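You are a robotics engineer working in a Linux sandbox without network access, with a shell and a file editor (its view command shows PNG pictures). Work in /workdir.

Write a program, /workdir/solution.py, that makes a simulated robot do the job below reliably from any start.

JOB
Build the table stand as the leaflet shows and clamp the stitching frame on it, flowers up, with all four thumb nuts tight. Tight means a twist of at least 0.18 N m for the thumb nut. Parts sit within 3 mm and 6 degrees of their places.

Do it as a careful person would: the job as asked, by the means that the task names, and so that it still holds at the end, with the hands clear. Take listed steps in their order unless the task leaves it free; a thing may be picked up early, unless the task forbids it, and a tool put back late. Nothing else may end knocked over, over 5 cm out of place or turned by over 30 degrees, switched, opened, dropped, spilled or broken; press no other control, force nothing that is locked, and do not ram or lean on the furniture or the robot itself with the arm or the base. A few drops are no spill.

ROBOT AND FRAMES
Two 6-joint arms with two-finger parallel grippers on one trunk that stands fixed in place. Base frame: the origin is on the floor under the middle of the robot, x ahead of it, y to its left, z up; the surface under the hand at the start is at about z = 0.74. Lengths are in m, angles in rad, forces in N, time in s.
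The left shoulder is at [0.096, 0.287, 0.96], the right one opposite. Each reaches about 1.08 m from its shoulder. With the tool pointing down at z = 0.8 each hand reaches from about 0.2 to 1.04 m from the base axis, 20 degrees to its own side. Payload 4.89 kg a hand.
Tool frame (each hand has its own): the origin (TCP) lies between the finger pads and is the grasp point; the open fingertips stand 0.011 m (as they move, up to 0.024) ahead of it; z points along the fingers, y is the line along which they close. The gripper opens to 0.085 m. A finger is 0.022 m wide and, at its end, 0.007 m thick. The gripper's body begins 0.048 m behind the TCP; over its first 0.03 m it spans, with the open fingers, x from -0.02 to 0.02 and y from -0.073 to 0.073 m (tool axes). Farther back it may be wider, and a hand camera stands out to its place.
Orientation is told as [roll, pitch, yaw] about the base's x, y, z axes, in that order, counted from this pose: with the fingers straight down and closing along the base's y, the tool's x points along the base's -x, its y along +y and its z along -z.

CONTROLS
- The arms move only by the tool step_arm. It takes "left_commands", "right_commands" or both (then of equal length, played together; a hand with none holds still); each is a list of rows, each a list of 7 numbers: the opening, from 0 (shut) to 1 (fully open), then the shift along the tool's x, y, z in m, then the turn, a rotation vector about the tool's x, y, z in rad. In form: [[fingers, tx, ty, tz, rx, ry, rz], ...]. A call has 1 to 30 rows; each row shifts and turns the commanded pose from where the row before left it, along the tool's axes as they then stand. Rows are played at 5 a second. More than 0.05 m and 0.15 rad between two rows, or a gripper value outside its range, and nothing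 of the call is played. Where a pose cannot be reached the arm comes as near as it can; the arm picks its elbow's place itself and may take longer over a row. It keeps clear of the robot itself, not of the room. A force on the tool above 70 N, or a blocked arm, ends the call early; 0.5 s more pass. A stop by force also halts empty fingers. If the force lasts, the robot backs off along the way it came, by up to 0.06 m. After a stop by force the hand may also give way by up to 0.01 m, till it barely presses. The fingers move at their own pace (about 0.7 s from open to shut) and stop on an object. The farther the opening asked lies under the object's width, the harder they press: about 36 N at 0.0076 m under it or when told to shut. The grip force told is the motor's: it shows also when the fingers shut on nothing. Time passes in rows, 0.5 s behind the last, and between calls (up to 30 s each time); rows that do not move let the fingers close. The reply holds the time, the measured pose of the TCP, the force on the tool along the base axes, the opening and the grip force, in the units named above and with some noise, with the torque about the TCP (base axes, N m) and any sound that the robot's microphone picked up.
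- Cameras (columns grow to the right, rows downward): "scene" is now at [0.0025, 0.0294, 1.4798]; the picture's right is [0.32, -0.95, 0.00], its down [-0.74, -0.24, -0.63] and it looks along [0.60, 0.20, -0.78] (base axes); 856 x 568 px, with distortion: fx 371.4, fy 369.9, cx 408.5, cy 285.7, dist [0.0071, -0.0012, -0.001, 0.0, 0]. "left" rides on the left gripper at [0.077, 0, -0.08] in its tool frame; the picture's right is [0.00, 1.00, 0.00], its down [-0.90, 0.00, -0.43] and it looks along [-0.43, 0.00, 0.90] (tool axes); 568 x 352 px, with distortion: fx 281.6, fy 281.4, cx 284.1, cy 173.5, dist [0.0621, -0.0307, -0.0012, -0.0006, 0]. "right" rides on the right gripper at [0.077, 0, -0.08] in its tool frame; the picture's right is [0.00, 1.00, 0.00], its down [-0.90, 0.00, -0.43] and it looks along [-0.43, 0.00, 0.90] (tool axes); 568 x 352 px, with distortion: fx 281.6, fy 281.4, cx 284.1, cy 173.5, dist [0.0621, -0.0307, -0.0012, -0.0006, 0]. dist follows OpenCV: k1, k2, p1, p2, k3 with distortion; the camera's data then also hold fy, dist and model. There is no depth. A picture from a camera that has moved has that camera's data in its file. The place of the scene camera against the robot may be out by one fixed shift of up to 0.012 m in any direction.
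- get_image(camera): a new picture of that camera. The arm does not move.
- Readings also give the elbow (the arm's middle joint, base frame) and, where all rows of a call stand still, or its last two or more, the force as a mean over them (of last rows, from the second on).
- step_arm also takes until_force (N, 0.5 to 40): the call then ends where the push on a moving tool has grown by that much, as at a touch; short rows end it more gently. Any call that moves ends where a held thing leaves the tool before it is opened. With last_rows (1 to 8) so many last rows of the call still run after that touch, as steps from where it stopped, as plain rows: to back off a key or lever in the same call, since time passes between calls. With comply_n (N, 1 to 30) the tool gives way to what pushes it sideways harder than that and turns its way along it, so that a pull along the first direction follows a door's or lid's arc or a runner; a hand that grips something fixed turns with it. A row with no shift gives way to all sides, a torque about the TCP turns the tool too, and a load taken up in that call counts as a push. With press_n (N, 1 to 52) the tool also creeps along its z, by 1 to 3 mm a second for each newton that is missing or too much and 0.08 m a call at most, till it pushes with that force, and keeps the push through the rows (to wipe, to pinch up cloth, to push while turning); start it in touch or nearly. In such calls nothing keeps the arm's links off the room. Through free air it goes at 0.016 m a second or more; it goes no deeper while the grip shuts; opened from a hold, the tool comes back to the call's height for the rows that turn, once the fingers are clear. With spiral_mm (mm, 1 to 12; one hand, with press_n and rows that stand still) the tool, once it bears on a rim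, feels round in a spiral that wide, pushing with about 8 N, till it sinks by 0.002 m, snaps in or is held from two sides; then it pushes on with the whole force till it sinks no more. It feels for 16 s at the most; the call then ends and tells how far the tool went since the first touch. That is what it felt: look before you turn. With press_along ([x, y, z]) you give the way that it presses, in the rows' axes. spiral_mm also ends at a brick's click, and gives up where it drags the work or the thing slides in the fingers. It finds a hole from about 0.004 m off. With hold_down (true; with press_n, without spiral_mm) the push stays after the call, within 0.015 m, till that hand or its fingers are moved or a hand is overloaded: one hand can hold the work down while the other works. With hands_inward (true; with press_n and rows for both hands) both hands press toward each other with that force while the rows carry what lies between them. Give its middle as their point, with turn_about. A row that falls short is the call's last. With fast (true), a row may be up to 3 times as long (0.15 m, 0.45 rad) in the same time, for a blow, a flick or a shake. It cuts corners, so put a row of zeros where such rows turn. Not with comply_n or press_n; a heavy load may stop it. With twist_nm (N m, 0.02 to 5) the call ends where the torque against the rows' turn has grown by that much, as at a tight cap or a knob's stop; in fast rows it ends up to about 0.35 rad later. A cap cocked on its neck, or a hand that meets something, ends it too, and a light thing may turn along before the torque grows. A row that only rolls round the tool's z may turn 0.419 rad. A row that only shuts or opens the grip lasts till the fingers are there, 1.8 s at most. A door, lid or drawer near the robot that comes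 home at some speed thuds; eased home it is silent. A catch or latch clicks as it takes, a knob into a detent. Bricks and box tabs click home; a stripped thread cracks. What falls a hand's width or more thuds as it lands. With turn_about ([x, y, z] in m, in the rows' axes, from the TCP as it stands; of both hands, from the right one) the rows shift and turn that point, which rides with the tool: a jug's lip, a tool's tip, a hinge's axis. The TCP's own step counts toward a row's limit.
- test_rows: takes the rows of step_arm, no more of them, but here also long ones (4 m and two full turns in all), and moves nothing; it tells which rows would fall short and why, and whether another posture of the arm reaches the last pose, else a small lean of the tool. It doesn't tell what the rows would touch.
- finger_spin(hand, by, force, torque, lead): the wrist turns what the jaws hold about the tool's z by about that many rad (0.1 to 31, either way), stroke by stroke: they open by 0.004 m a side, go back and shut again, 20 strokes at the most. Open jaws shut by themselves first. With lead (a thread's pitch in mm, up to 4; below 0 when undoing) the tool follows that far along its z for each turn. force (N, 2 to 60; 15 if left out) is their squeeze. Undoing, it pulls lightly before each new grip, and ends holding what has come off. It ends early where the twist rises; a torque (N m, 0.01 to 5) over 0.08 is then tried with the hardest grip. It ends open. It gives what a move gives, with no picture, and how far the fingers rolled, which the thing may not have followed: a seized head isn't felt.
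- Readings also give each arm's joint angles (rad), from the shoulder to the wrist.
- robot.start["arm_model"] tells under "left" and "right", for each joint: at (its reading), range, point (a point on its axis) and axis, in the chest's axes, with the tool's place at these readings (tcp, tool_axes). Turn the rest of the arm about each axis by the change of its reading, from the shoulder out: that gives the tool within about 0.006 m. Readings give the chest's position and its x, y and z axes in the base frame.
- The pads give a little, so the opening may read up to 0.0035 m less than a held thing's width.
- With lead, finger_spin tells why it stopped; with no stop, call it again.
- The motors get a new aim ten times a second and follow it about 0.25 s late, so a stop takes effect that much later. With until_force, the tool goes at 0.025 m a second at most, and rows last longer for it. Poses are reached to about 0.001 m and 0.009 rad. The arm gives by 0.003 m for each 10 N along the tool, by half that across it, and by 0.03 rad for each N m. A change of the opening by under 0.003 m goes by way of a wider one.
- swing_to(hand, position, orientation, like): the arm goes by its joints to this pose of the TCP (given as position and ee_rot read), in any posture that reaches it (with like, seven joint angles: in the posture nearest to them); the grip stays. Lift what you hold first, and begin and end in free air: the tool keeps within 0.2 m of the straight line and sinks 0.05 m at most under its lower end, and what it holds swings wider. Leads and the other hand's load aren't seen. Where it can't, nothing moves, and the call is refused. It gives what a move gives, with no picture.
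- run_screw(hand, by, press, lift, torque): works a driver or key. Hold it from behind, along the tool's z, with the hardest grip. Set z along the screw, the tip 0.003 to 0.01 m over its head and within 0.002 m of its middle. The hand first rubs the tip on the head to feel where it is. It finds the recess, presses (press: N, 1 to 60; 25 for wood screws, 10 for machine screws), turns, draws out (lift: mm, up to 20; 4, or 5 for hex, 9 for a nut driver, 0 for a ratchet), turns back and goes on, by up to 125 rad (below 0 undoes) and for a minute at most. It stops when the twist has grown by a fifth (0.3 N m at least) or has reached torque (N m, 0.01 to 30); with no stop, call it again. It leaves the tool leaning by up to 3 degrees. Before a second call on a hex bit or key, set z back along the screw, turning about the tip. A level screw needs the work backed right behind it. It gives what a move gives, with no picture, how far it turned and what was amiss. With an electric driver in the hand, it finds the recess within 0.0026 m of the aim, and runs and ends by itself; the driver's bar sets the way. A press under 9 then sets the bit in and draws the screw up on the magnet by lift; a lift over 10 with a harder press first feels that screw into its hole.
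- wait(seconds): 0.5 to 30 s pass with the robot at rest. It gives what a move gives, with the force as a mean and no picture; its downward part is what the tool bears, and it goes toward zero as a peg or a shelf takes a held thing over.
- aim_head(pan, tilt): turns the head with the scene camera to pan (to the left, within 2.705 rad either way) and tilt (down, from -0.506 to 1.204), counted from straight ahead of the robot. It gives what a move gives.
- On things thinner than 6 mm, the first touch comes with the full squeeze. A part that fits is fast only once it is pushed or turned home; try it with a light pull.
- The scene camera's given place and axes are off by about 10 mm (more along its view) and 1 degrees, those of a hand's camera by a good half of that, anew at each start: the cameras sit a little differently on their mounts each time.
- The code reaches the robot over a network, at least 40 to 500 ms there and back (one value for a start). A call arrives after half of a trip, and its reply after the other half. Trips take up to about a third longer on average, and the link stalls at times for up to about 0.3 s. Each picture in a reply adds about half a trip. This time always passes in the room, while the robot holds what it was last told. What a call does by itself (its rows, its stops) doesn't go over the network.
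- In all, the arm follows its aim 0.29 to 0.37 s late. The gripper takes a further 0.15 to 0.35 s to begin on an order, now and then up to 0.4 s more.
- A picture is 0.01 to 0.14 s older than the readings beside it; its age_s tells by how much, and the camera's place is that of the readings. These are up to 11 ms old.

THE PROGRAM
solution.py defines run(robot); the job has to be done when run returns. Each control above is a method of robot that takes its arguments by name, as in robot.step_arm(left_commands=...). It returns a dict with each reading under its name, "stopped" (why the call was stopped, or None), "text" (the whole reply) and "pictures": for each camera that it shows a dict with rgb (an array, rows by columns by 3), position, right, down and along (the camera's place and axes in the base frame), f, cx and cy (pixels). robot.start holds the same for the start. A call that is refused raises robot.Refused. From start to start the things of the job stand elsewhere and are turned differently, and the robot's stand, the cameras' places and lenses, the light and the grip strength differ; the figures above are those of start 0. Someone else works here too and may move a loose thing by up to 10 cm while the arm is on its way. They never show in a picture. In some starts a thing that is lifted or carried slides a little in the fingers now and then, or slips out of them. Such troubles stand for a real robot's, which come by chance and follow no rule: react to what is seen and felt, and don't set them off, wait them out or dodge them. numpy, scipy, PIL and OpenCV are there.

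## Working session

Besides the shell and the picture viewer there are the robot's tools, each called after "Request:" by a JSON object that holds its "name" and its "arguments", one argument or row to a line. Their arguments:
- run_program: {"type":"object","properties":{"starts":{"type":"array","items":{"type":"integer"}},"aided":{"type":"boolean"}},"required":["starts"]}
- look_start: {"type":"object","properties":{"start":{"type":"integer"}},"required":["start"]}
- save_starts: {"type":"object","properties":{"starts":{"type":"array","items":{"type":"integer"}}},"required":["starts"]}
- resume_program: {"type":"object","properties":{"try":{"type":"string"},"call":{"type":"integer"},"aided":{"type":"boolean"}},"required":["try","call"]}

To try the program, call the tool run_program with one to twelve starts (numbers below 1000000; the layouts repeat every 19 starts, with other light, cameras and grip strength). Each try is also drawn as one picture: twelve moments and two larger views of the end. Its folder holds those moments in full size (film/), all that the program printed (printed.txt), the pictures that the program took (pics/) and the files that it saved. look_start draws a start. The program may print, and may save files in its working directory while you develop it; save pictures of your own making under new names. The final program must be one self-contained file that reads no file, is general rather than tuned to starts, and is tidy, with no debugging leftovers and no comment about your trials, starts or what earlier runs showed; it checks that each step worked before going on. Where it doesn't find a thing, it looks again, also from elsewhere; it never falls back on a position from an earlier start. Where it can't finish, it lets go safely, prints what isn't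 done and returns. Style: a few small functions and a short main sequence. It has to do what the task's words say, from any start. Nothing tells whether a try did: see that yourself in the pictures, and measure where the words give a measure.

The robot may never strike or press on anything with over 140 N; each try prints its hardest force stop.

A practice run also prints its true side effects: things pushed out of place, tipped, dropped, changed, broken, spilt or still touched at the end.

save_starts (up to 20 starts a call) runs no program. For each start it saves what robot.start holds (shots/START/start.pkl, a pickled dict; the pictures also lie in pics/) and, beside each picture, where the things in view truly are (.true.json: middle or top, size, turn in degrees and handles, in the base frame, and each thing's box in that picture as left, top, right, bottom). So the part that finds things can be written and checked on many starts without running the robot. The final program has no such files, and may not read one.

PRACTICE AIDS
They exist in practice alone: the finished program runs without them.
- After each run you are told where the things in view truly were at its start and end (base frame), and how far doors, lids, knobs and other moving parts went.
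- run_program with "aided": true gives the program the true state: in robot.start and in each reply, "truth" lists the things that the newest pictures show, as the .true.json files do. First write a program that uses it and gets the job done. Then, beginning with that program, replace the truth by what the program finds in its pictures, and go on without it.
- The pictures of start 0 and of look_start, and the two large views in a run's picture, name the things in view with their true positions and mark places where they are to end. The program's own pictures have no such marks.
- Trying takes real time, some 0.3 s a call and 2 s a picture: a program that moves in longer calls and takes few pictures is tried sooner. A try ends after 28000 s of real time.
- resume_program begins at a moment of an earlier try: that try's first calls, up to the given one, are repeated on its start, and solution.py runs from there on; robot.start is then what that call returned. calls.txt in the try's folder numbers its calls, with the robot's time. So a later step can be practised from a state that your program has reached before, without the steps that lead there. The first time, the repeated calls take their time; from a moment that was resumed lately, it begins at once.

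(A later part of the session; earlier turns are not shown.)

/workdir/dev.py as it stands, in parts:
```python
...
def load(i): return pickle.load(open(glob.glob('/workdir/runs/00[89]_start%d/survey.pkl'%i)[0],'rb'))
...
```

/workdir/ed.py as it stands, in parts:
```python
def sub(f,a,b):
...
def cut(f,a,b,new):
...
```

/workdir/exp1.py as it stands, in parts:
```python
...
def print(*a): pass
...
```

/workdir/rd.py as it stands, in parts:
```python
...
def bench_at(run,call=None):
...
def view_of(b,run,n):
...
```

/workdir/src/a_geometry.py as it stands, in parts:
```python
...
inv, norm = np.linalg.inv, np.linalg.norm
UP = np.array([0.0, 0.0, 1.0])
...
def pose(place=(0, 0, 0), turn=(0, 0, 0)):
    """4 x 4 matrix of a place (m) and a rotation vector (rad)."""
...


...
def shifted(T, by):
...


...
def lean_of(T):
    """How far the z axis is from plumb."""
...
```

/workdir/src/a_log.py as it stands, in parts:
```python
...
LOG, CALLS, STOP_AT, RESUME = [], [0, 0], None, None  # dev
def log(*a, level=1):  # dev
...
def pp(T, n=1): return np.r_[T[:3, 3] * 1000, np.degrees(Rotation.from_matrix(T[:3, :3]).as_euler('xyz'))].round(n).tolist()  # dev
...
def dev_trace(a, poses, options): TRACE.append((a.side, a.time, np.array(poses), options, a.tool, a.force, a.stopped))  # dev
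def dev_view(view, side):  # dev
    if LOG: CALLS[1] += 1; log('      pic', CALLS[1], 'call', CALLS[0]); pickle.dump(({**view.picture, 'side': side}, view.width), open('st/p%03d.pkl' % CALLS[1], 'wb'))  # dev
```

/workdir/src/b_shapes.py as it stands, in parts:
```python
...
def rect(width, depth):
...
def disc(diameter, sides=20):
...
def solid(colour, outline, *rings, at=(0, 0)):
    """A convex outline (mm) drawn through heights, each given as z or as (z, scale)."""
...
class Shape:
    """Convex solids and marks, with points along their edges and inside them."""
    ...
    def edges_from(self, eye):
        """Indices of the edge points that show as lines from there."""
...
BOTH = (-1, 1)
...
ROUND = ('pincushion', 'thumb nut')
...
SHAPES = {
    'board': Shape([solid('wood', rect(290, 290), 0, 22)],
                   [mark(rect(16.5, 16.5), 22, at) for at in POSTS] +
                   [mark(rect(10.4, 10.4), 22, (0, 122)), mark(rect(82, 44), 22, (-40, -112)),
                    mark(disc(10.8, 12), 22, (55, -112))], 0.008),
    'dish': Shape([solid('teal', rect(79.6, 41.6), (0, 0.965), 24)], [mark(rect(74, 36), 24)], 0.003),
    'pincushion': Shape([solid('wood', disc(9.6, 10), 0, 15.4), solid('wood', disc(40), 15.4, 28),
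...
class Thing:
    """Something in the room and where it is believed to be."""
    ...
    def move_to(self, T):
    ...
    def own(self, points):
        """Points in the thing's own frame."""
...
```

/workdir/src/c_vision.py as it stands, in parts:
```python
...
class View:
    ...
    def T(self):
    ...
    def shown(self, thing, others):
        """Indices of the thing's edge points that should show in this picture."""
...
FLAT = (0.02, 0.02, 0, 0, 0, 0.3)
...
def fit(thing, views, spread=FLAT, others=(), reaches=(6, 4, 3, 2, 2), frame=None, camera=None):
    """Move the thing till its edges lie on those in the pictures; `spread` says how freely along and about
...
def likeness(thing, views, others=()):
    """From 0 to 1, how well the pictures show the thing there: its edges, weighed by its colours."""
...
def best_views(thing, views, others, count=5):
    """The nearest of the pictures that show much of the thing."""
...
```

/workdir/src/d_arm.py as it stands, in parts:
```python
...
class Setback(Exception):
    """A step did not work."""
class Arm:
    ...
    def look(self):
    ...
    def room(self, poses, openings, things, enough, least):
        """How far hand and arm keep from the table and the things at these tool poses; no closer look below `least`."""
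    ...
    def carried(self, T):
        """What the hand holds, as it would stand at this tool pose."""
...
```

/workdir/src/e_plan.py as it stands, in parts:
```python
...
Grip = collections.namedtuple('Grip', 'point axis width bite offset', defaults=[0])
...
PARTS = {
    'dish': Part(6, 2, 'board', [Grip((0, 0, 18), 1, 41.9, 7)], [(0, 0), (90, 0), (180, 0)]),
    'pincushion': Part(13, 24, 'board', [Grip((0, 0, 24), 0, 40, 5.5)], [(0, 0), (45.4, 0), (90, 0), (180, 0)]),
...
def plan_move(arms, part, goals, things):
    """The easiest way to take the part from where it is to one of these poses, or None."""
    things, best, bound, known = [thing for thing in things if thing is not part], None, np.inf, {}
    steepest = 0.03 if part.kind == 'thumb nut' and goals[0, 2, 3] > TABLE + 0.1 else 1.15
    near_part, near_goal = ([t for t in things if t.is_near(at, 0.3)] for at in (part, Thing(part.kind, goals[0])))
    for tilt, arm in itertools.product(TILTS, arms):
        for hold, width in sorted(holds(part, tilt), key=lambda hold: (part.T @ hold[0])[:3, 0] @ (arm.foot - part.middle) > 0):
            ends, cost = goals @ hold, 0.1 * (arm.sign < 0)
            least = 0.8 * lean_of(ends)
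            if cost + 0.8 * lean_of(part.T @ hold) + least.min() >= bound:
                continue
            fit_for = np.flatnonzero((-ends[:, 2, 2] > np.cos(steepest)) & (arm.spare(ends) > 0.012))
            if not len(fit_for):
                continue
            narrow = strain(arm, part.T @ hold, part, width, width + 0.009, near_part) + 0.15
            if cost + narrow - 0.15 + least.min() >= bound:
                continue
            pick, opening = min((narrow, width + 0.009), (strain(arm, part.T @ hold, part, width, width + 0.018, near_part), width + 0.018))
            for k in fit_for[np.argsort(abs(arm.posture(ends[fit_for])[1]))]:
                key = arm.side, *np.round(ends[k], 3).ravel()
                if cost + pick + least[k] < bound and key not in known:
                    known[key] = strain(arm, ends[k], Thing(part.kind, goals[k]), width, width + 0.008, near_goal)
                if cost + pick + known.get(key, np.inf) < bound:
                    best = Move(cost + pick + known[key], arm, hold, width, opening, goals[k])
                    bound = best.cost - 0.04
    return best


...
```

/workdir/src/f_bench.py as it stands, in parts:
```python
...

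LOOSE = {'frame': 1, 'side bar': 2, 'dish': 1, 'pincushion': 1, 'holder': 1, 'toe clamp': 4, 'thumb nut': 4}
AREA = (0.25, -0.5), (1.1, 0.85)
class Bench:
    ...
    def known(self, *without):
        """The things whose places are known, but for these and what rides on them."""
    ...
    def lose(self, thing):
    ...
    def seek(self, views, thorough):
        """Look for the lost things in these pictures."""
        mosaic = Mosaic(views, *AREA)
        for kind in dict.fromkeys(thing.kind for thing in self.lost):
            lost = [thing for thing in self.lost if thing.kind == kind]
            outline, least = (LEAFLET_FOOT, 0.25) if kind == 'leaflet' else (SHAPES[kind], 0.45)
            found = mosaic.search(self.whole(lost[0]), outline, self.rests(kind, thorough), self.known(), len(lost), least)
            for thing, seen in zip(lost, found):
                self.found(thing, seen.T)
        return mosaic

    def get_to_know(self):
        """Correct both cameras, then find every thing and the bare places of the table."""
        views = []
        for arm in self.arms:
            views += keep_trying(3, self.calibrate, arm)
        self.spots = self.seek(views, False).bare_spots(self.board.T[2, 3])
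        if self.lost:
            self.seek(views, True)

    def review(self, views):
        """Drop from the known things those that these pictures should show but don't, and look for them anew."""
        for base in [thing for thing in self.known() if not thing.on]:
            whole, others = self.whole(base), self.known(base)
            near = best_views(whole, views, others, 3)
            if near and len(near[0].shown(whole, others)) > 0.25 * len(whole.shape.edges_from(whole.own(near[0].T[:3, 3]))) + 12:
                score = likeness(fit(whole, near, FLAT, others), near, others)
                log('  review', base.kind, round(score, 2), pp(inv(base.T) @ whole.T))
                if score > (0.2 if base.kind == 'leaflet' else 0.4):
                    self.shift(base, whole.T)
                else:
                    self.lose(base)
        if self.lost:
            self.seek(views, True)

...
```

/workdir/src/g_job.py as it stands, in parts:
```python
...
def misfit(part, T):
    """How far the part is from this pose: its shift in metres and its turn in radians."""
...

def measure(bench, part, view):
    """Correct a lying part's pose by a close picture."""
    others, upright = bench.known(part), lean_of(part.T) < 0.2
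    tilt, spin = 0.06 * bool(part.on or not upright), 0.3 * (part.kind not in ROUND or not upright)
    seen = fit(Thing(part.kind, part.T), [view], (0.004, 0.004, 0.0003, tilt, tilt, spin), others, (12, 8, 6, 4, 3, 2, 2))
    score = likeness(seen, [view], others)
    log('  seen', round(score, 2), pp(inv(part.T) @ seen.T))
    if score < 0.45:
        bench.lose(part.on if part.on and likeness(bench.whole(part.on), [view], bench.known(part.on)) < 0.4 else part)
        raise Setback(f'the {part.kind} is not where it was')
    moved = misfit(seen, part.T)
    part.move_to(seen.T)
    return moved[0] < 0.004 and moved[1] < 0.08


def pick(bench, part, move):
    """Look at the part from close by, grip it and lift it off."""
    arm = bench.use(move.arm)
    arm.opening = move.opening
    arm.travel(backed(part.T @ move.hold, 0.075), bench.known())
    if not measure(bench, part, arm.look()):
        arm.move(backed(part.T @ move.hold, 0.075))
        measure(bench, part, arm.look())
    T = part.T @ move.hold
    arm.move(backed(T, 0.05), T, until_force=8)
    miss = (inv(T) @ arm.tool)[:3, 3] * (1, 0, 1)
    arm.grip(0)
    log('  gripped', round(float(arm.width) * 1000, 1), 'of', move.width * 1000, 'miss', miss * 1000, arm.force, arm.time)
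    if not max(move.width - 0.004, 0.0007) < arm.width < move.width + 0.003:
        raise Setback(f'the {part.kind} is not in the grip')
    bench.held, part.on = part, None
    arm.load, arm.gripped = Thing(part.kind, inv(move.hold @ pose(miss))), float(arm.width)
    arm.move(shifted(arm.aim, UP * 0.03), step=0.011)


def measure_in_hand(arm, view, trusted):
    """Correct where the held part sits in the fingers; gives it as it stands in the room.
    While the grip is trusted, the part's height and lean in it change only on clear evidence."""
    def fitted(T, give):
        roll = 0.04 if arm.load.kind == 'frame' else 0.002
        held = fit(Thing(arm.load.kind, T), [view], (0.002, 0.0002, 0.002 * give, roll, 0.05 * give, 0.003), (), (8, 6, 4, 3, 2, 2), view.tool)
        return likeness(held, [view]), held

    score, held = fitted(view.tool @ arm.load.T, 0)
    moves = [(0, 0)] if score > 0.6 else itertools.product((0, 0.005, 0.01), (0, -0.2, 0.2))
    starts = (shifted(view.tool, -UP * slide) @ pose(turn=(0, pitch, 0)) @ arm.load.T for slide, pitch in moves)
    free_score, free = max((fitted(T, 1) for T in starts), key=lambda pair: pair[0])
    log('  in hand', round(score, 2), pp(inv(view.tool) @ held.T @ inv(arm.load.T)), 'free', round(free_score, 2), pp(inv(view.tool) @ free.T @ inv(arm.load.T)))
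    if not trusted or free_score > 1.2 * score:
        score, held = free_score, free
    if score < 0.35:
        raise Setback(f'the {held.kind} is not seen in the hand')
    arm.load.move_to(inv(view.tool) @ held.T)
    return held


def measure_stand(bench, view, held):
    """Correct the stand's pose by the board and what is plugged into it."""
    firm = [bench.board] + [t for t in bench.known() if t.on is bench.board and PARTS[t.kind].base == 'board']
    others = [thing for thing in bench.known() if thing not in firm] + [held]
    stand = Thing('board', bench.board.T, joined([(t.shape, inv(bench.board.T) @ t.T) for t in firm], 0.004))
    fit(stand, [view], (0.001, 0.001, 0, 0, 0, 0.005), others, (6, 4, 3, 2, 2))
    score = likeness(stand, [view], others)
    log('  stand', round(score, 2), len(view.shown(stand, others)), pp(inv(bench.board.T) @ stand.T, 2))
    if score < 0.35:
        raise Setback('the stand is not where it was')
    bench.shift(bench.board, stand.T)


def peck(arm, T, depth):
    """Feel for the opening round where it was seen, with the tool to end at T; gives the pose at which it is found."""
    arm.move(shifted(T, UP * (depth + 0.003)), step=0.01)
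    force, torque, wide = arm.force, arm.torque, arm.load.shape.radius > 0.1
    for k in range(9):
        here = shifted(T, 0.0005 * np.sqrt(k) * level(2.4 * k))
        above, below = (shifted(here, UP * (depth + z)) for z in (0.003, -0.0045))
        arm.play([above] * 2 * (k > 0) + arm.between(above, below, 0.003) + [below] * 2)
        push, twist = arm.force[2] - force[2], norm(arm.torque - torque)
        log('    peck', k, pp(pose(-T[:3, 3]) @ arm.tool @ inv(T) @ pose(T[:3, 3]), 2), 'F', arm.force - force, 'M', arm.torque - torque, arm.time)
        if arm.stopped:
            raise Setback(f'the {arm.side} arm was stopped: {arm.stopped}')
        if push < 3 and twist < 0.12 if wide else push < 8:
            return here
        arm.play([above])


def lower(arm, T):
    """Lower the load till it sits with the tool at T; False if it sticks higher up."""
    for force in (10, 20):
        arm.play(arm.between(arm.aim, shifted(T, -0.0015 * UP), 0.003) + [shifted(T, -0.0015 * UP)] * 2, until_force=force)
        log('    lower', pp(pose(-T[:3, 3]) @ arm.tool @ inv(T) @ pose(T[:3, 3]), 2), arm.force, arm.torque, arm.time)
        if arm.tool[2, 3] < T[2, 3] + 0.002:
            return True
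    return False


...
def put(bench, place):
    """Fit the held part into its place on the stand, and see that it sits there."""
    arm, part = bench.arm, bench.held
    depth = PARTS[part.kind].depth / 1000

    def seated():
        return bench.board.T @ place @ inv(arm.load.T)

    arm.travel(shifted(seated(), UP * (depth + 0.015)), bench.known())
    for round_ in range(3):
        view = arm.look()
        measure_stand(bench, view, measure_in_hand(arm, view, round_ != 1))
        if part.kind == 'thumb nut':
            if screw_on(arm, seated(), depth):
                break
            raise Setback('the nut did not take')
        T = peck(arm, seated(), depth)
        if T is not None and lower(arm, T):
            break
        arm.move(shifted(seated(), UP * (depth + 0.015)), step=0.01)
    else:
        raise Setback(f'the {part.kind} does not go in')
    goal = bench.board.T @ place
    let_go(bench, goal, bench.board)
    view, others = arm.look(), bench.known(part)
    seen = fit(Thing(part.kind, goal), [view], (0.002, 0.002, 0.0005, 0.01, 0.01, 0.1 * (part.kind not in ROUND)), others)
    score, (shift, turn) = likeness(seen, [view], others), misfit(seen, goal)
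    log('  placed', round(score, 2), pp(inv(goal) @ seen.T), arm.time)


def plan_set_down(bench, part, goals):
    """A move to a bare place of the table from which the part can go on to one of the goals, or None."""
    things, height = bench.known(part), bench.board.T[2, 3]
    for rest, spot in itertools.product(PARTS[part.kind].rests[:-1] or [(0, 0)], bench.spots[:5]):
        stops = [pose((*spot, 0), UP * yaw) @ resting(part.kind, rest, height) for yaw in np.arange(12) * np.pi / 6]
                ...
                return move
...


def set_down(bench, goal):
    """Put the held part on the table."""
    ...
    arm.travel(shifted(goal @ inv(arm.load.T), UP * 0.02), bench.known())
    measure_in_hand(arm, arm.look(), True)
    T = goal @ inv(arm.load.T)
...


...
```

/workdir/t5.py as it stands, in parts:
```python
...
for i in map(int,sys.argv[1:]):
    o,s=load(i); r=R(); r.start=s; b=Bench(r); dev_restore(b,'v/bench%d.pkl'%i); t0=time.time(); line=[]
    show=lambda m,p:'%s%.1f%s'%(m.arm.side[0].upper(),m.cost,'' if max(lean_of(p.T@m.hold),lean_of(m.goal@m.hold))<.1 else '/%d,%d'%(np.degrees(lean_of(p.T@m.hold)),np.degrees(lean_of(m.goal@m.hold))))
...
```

```bash
cd /workdir && export OMP_NUM_THREADS=1 OPENBLAS_NUM_THREADS=1; python - <<'E'
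from ed import *
cut('b_shapes.py',"    'dish': Shape","    'side bar'",'''    'dish': Shape([solid('teal', rect(77, 39), 0, 2.5)] + [solid('teal', rect(77, 2.6), 1.5, 24, at=(0, 19.5 * y)) for y in BOTH] +
                  [solid('teal', rect(2.6, 39), 1.5, 24, at=(38.3 * x, 0)) for x in BOTH], (), 0.003),
    'pincushion': Shape([solid('wood', disc(9.6, 10), 0, 15), solid('wood', disc(40.3), 15, 28),
                         solid('red', disc(39.6), 28, 32, (36.5, 0.91), (40.7, 0.72), (43.2, 0.45), (44.3, 0.15))], (), 0.003),
    'leg': Shape([solid('wood', rect(16, 16), 0, 15), solid('wood', rect(23.5, 23.5), 15, 105),
                  solid('any', disc(5.9, 12), 105, 147)], (), 0.003),
''')
sub('e_plan.py',"[Grip((0, 0, 18), 1, 41.9, 7)], [(0, 0), (90, 0), (180, 0)]),","""[Grip((0, 0, 18), 1, 41.9, 7)] + [Grip((38.3 * s, 0, 19), 0, 3, 7) for s in BOTH] +
                 [Grip((0, 19.5 * s, 19), 1, 3, 7) for s in BOTH], [(0, 0), (90, 0), (180, 0)]),""")
sub('e_plan.py',"ends, cost = goals @ hold, 0.1 * (arm.sign < 0)","ends, cost = goals @ hold, 0.1 * (arm.sign < 0) + 0.6 * (width < 0.005)")
cut('g_job.py',"def measure(","def pick(",'''def sighted(thing, view, firm, loose, others=(), frame=None, trust=1.2):
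    """The thing as the picture shows it, and how well. It is given the looser spread only where that fits clearly better."""
    def fitted(T, spread):
        seen = fit(Thing(thing.kind, T), [view], spread, others, (10, 6, 4, 3, 2, 2), frame)
        return likeness(seen, [view], others), seen

    held, about = fitted(thing.T, firm), pose(thing.middle) if frame is None else frame
    changes = [(0, 0)] if held[0] > 0.6 or frame is None else itertools.product((0, 0.005, 0.01), (0, -0.2, 0.2))
    starts = (shifted(about, -UP * slide) @ pose(turn=(0, pitch, 0)) @ inv(about) @ thing.T for slide, pitch in changes)
    free = max((fitted(T, loose) for T in starts), key=lambda pair: pair[0])
    log('     firm', round(held[0], 2), pp(inv(about) @ held[1].T @ inv(thing.T) @ about), 'free', round(free[0], 2), pp(inv(about) @ free[1].T @ inv(thing.T) @ about))
    dev_fit(thing, held[1], free[1], others)  # dev
    return free if free[0] > trust * held[0] else held


def measure(bench, part, view):
    """Correct a lying part's pose by a close picture; True if it was about right."""
    spin, tilt = 0.2 * (part.kind not in ROUND or lean_of(part.T) > 0.2), 0.06 * (part.kind == 'card')
    log('  seen')
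    score, seen = sighted(part, view, (0.004, 0.004, 0, tilt, tilt, spin), (0.004, 0.004, 0.002, 0.1, 0.1, spin), bench.known(part))
    if score < 0.35:
        raise Setback(f'the {part.kind} is not where it was')
    shift, turn = misfit(seen, part.T)
    part.move_to(seen.T)
    return shift < 0.004 and turn < 0.08


''')
cut('g_job.py',"def measure_in_hand","def measure_stand",'''def measure_in_hand(arm, view, trust=1.2):
    """Correct where the held part sits in the fingers; gives it as it stands in the room."""
    roll = 0.04 if arm.load.kind == 'frame' else 0.002
    log('  in hand')
    score, held = sighted(arm.carried(view.tool), view, (0.002, 0.0002, 0, roll, 0, 0.003), (0.002, 0.0002, 0.002, roll, 0.05, 0.003),
                          (), view.tool, trust)
    if score < 0.35:
        raise Setback(f'the {held.kind} is not seen in the hand')
    arm.load.move_to(inv(view.tool) @ held.T)
    return held


''')
sub('g_job.py',"measure_in_hand(arm, view, round_ != 1)","measure_in_hand(arm, view, 1.0 if round_ else 1.2)")
sub('g_job.py',"measure_in_hand(arm, arm.look(), True)","measure_in_hand(arm, arm.look())")
sub('g_job.py',"for z in (0.003, -0.0045))","for z in (0.003, -0.0052))")
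sub('g_job.py',"        if push < 3 and twist < 0.12 if wide else push < 8:","        sunk = T[2, 3] + depth - arm.tool[2, 3]\n        if push < 3 and twist < 0.12 if wide else push < 2.5 or sunk > 0.001 + push / 3300:")
sub('g_job.py',"if arm.tool[2, 3] < T[2, 3] + 0.002:","if arm.tool[2, 3] < T[2, 3] + (0.002 if force == 10 else 0.004):")
cut('g_job.py',"    view, others = arm.look(), bench.known(part)","def plan_set_down",'''    spin = 0.1 * (part.kind not in ROUND)
    log('  placed', arm.time)
    score, seen = sighted(part, arm.look(), (0.002, 0.002, 0, 0, 0, spin), (0.002, 0.002, 0.003, 0.05, 0.05, spin), bench.known(part))


''')
cut('f_bench.py',"        for base in [thing for thing in self.known() if not thing.on]:","        if self.lost:\n            self.seek(views, True)\n\n    def look_again",'''        for base in sorted(self.known(), key=lambda thing: bool(thing.on)):
            if base.on is self.board or base not in self.known():
                continue
            whole, others = self.whole(base), self.known(base)
            near = best_views(whole, views, others, 3)
            if near and len(near[0].shown(whole, others)) > 0.25 * len(whole.shape.edges_from(whole.own(near[0].T[:3, 3]))) + 12:
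                score = likeness(fit(whole, near, FLAT, others), near, others)
                log('  review', base.kind, round(score, 2), pp(inv(base.T) @ whole.T))
                if score > (0.2 if base.kind == 'leaflet' else 0.3 if base.on else 0.45):
                    self.shift(base, whole.T)
                else:
                    self.lose(base)
''')
sub('f_bench.py',"(SHAPES[kind], 0.45)","(SHAPES[kind], 0.45 + 0.05 * thorough)")
sub('a_log.py',"def dev_view(view, side):","FITS = []  # dev\ndef dev_fit(a, b, c, others): FITS.append((CALLS[1], a.kind, a.T, b.T, c.T, [(o.kind, o.T) for o in others])); LOG and pickle.dump(FITS, open('st/fits.pkl', 'wb'))  # dev\ndef dev_view(view, side):")
sub('/workdir/t7.py',"r.start=s;","r.start=s;")
E
cat > t10.py <<'E'
from t8 import *
import dev
dev.LOG.append(sys.stdout); dev.dev_fit=lambda *a:0
for s,n,kind,hold in ((0,25,'pincushion',(0,0,41.2,180,0,-90)),(8,25,'pincushion',(0,0,41.8,180,0,-30)),(0,22,'dish',(0,0,32.6,180,0,0)),(8,22,'dish',(0,0,33.3,180,0,0)),(13,28,'leg',(0,0,107.5,180,0,0)),(13,32,'leg',(0,0,107.,180,0,0)),(13,35,'leg',(0,0,105.5,180,0,0))):
    run='runs/011_start%d'%s; b=bench_at(run,42); v=view_of(b,run,n); a=b.arms[0]
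    a.load=Thing(kind,pose(np.array(hold[:3])/1e3,Rotation.from_euler('xyz',hold[3:],degrees=True).as_rotvec())); print(kind,end=''); measure_in_hand(a,v)
E
python t10.py | paste - - ; sed -i 's/Camera(s\[.pictures.\]\[side\],T)/Camera(s["pictures"][side])/' t1.py; (python t7.py 14 15 16 17 18 > v/a.txt 2>&1; python t5.py 18 17 16 15 14 13 12 11 >> v/a.txt 2>&1) & python t5.py 1 2 3 4 5 6 7 8 9 10; wait; cat v/a.txt
```

```text
pincushion  in hand	     firm 0.7 [-2.1, 0.1, -0.0, -0.0, -0.0, -0.0] free 0.75 [-1.3, 0.0, -0.4, -0.0, -1.9, -0.0]
pincushion  in hand	     firm 0.66 [-1.1, 0.1, -0.0, -0.0, -0.0, -0.0] free 0.69 [-0.4, 0.1, -0.8, -0.0, -0.7, -0.0]
dish  in hand	     firm 0.65 [-1.1, 0.3, 0.0, -0.0, 0.0, 0.0] free 0.66 [-1.8, 0.2, 0.9, -0.0, -0.4, 0.0]
dish  in hand	     firm 0.57 [0.9, -0.3, 0.0, 0.0, -0.0, 0.1] free 0.6 [0.4, -0.3, 0.5, 0.0, 0.0, 0.1]
leg  in hand	     firm 0.66 [2.0, 0.3, 0.0, -0.1, 0.0, 0.0] free 0.73 [-0.2, 0.3, 0.5, -0.1, 3.7, 0.0]
leg  in hand	     firm 0.76 [0.1, 0.3, 0.0, -0.1, 0.0, 0.0] free 0.72 [-2.6, 0.2, 1.7, -0.1, 3.2, 0.0]
leg  in hand	     firm 0.56 [-1.2, 0.2, 0.0, 0.2, 0.0, -0.0] free 0.57 [-0.6, 0.2, -0.4, 0.2, -0.4, -0.1]
1 dish R0.2 pinc NONE leg R0.1 L0.2 L0.0 R0.2 bar L0.3 L0.3 fram L0.2 clam L0.3 L0.3 L1.1/12,12 NONE nut L0.3 L0.3 L0.3 L0.2 post L0.5/12,12 card R1.4/25,25 t 95
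2 dish L0.5 pinc L0.1 leg L0.0 L0.0 L0.0 L0.0 bar L0.3 L0.3 fram L0.1 clam L0.3 L0.3 L0.3 L0.3 nut L0.3 L0.3 R0.4 NONE post L0.0 card L0.6 t 26
3 dish L0.5 pinc L0.3 leg L0.0 L0.0 L0.0 L0.3 bar L0.2 L0.3 fram L0.1 clam L0.3 L0.3 L0.4 L0.4 nut L0.3 L0.3 L0.3 L0.3 post L0.5/12,12 card L1.4/24,25 t 17
4 dish L0.1 pinc L0.1 leg L0.0 L0.0 L0.0 L0.4/12,12 bar L0.3 L0.3 fram L0.2 clam L0.3 L0.3 L0.3 R1.1/12,12 nut L0.3 L0.3 L0.3 L0.3 post L0.2 card L1.2/12,12 t 24
5 dish L0.7 pinc L0.1 leg L0.1 L0.1 L0.0 L0.3 bar L0.3 via(L0.6 0) L0.3 fram L0.1 clam L0.3 L0.3 L0.8/12,12 R1.2/12,12 nut L0.3 L0.3 L0.3 L0.3 post L0.3 card L1.2/12,12 t 24
6 dish L0.6/12,12 pinc R0.2 leg L0.0 L0.0 L0.0 L0.4/12,12 bar L0.3 L0.3 fram L0.2 clam L0.3 L0.4 L0.5 L0.8/12,12 nut L0.3 L0.3 L0.3 L0.3 post L0.3 card L1.2/12,12 t 20
7 dish L0.7 pinc R0.7/12,12 leg L0.0 L0.0 L0.0 L0.1 bar L0.3 L0.3 fram L0.2 clam L0.3 L0.3 L0.3 L0.3 nut L0.3 L0.3 L0.3 L0.3 post L0.1 card L1.0/12,12 t 12
8 dish L0.2 pinc R0.2 leg L0.0 L0.3 R0.1 R0.1 bar L0.2 L0.4 fram L0.1 clam L0.3 L0.4 R0.4 R0.4 nut L0.3 L0.3 L0.3 L0.3 post R0.3 card R1.0 t 16
9 dish L0.7 pinc L0.5 leg L0.0 L0.2 L0.0 L0.4/12,12 bar L0.3 L0.3 fram L0.1 clam L0.3 L0.3 L0.3 L0.3 nut L0.3 L0.3 L0.3 L0.3 post L0.3 card L1.2/12,12 t 22
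10 dish L0.1 pinc R0.5 leg L0.0 L0.0 R0.1 L0.6/12,12 bar L0.3 L0.3 fram L0.2 clam L0.3 L0.3 L0.3 L0.3 nut L0.3 L0.3 L0.3 L0.5 post L0.8/24,25 card L1.7/24,25 t 19
14 lost [] spots 119 t27
15 lost [] spots 84 t33
16 lost [] spots 40 t35
17 lost [] spots 27 t26
18 lost ['thumb nut'] spots 85 t44
18 dish L0.2 pinc L1.5/54,35 leg L0.0 L0.0 R0.1 L0.1 bar L0.2 L0.2 fram L0.1 clam L0.3 L0.3 L0.3 L0.5 nut L0.3 L0.3 L0.3 NONE post R0.5 card R1.0/12,12 t 22
17 dish L0.7 pinc L0.1 leg L0.0 L0.0 L0.0 L0.3/12,12 bar L0.3 L0.3 fram L0.1 clam L0.3 L0.3 L0.3 L1.2/24,25 nut L0.3 L0.3 L0.3 L0.3 post L0.4/12,12 card L1.3/24,25 t 17
16 dish L0.1 pinc L0.2 leg L0.0 L0.0 R0.1 L0.3 bar L0.2 L0.2 fram L0.1 clam L0.3 L0.3 L0.3 R1.1 nut L0.3 L0.3 L0.3 L0.4 post R0.6/12,12 card R0.7 t 11
15 dish L0.3 pinc L0.7/12,12 leg L0.0 L0.2 R0.1 R0.1 bar L0.4 L0.4 fram L0.2 clam L0.3 L0.3 L0.4 R0.4 nut L0.3 L0.3 L0.3 L0.3 post R0.5/12,12 card R1.2/12,12 t 25
14 dish L0.7 pinc R0.6/12,12 leg L0.0 L0.0 L0.0 L0.2 bar L0.3 L0.3 fram L0.1 clam L0.3 L0.3 L1.2/24,25 NONE nut L0.3 L0.3 L0.3 L0.2 post L0.3 card L1.2/12,12 t 18
13 dish L0.7 pinc R1.3/24,25 leg L0.1 L0.5 R0.1 R0.9/24,25 bar L0.3 L0.7 fram L0.2 clam L0.3 L0.4 L0.9/12,12 NONE nut L0.3 L0.3 L0.3 L0.4 post L1.1/34,35 card L1.9/34,35 t 24
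12 dish L0.1 pinc L0.4 leg L0.0 L0.1 R0.1 L0.3/12,12 bar L0.3 L0.3 fram L0.1 clam L0.3 L0.4 L0.3 L1.2/24,25 nut L0.3 L0.3 L0.3 L0.3 post L1.0/24,25 card R1.1 t 18
11 dish L0.7 pinc R0.2 leg L0.0 L0.0 L0.0 L0.2 bar L0.3 L0.3 fram L0.2 clam L0.3 L0.3 L0.3 L0.3 nut L0.3 L0.3 L0.3 L0.6 post L0.0 card L0.9 t 17
```

```bash
cd /workdir && ls && wc -l src/*.py
```

```text
C0.pkl
__pycache__
base.py
build.py
c1.py
c2.py
cal.pkl
dev.py
ed.py
exp1.py
exp2.py
fit0.py
lg.sh
m1.py
m2.py
m3.py
mods0.py
pics
rd.py
runs
shots
solution.py
src
start0
t0.py
t1.py
t10.py
t2.py
t3.py
t4.py
t5.py
t6.py
t7.py
t8.py
t9.py
u.py
v
vis0.py
   64 src/a_geometry.py
   38 src/a_log.py
  192 src/b_shapes.py
  279 src/c_vision.py
  142 src/d_arm.py
  110 src/e_plan.py
  174 src/f_bench.py
  249 src/g_job.py
 1248 total
```

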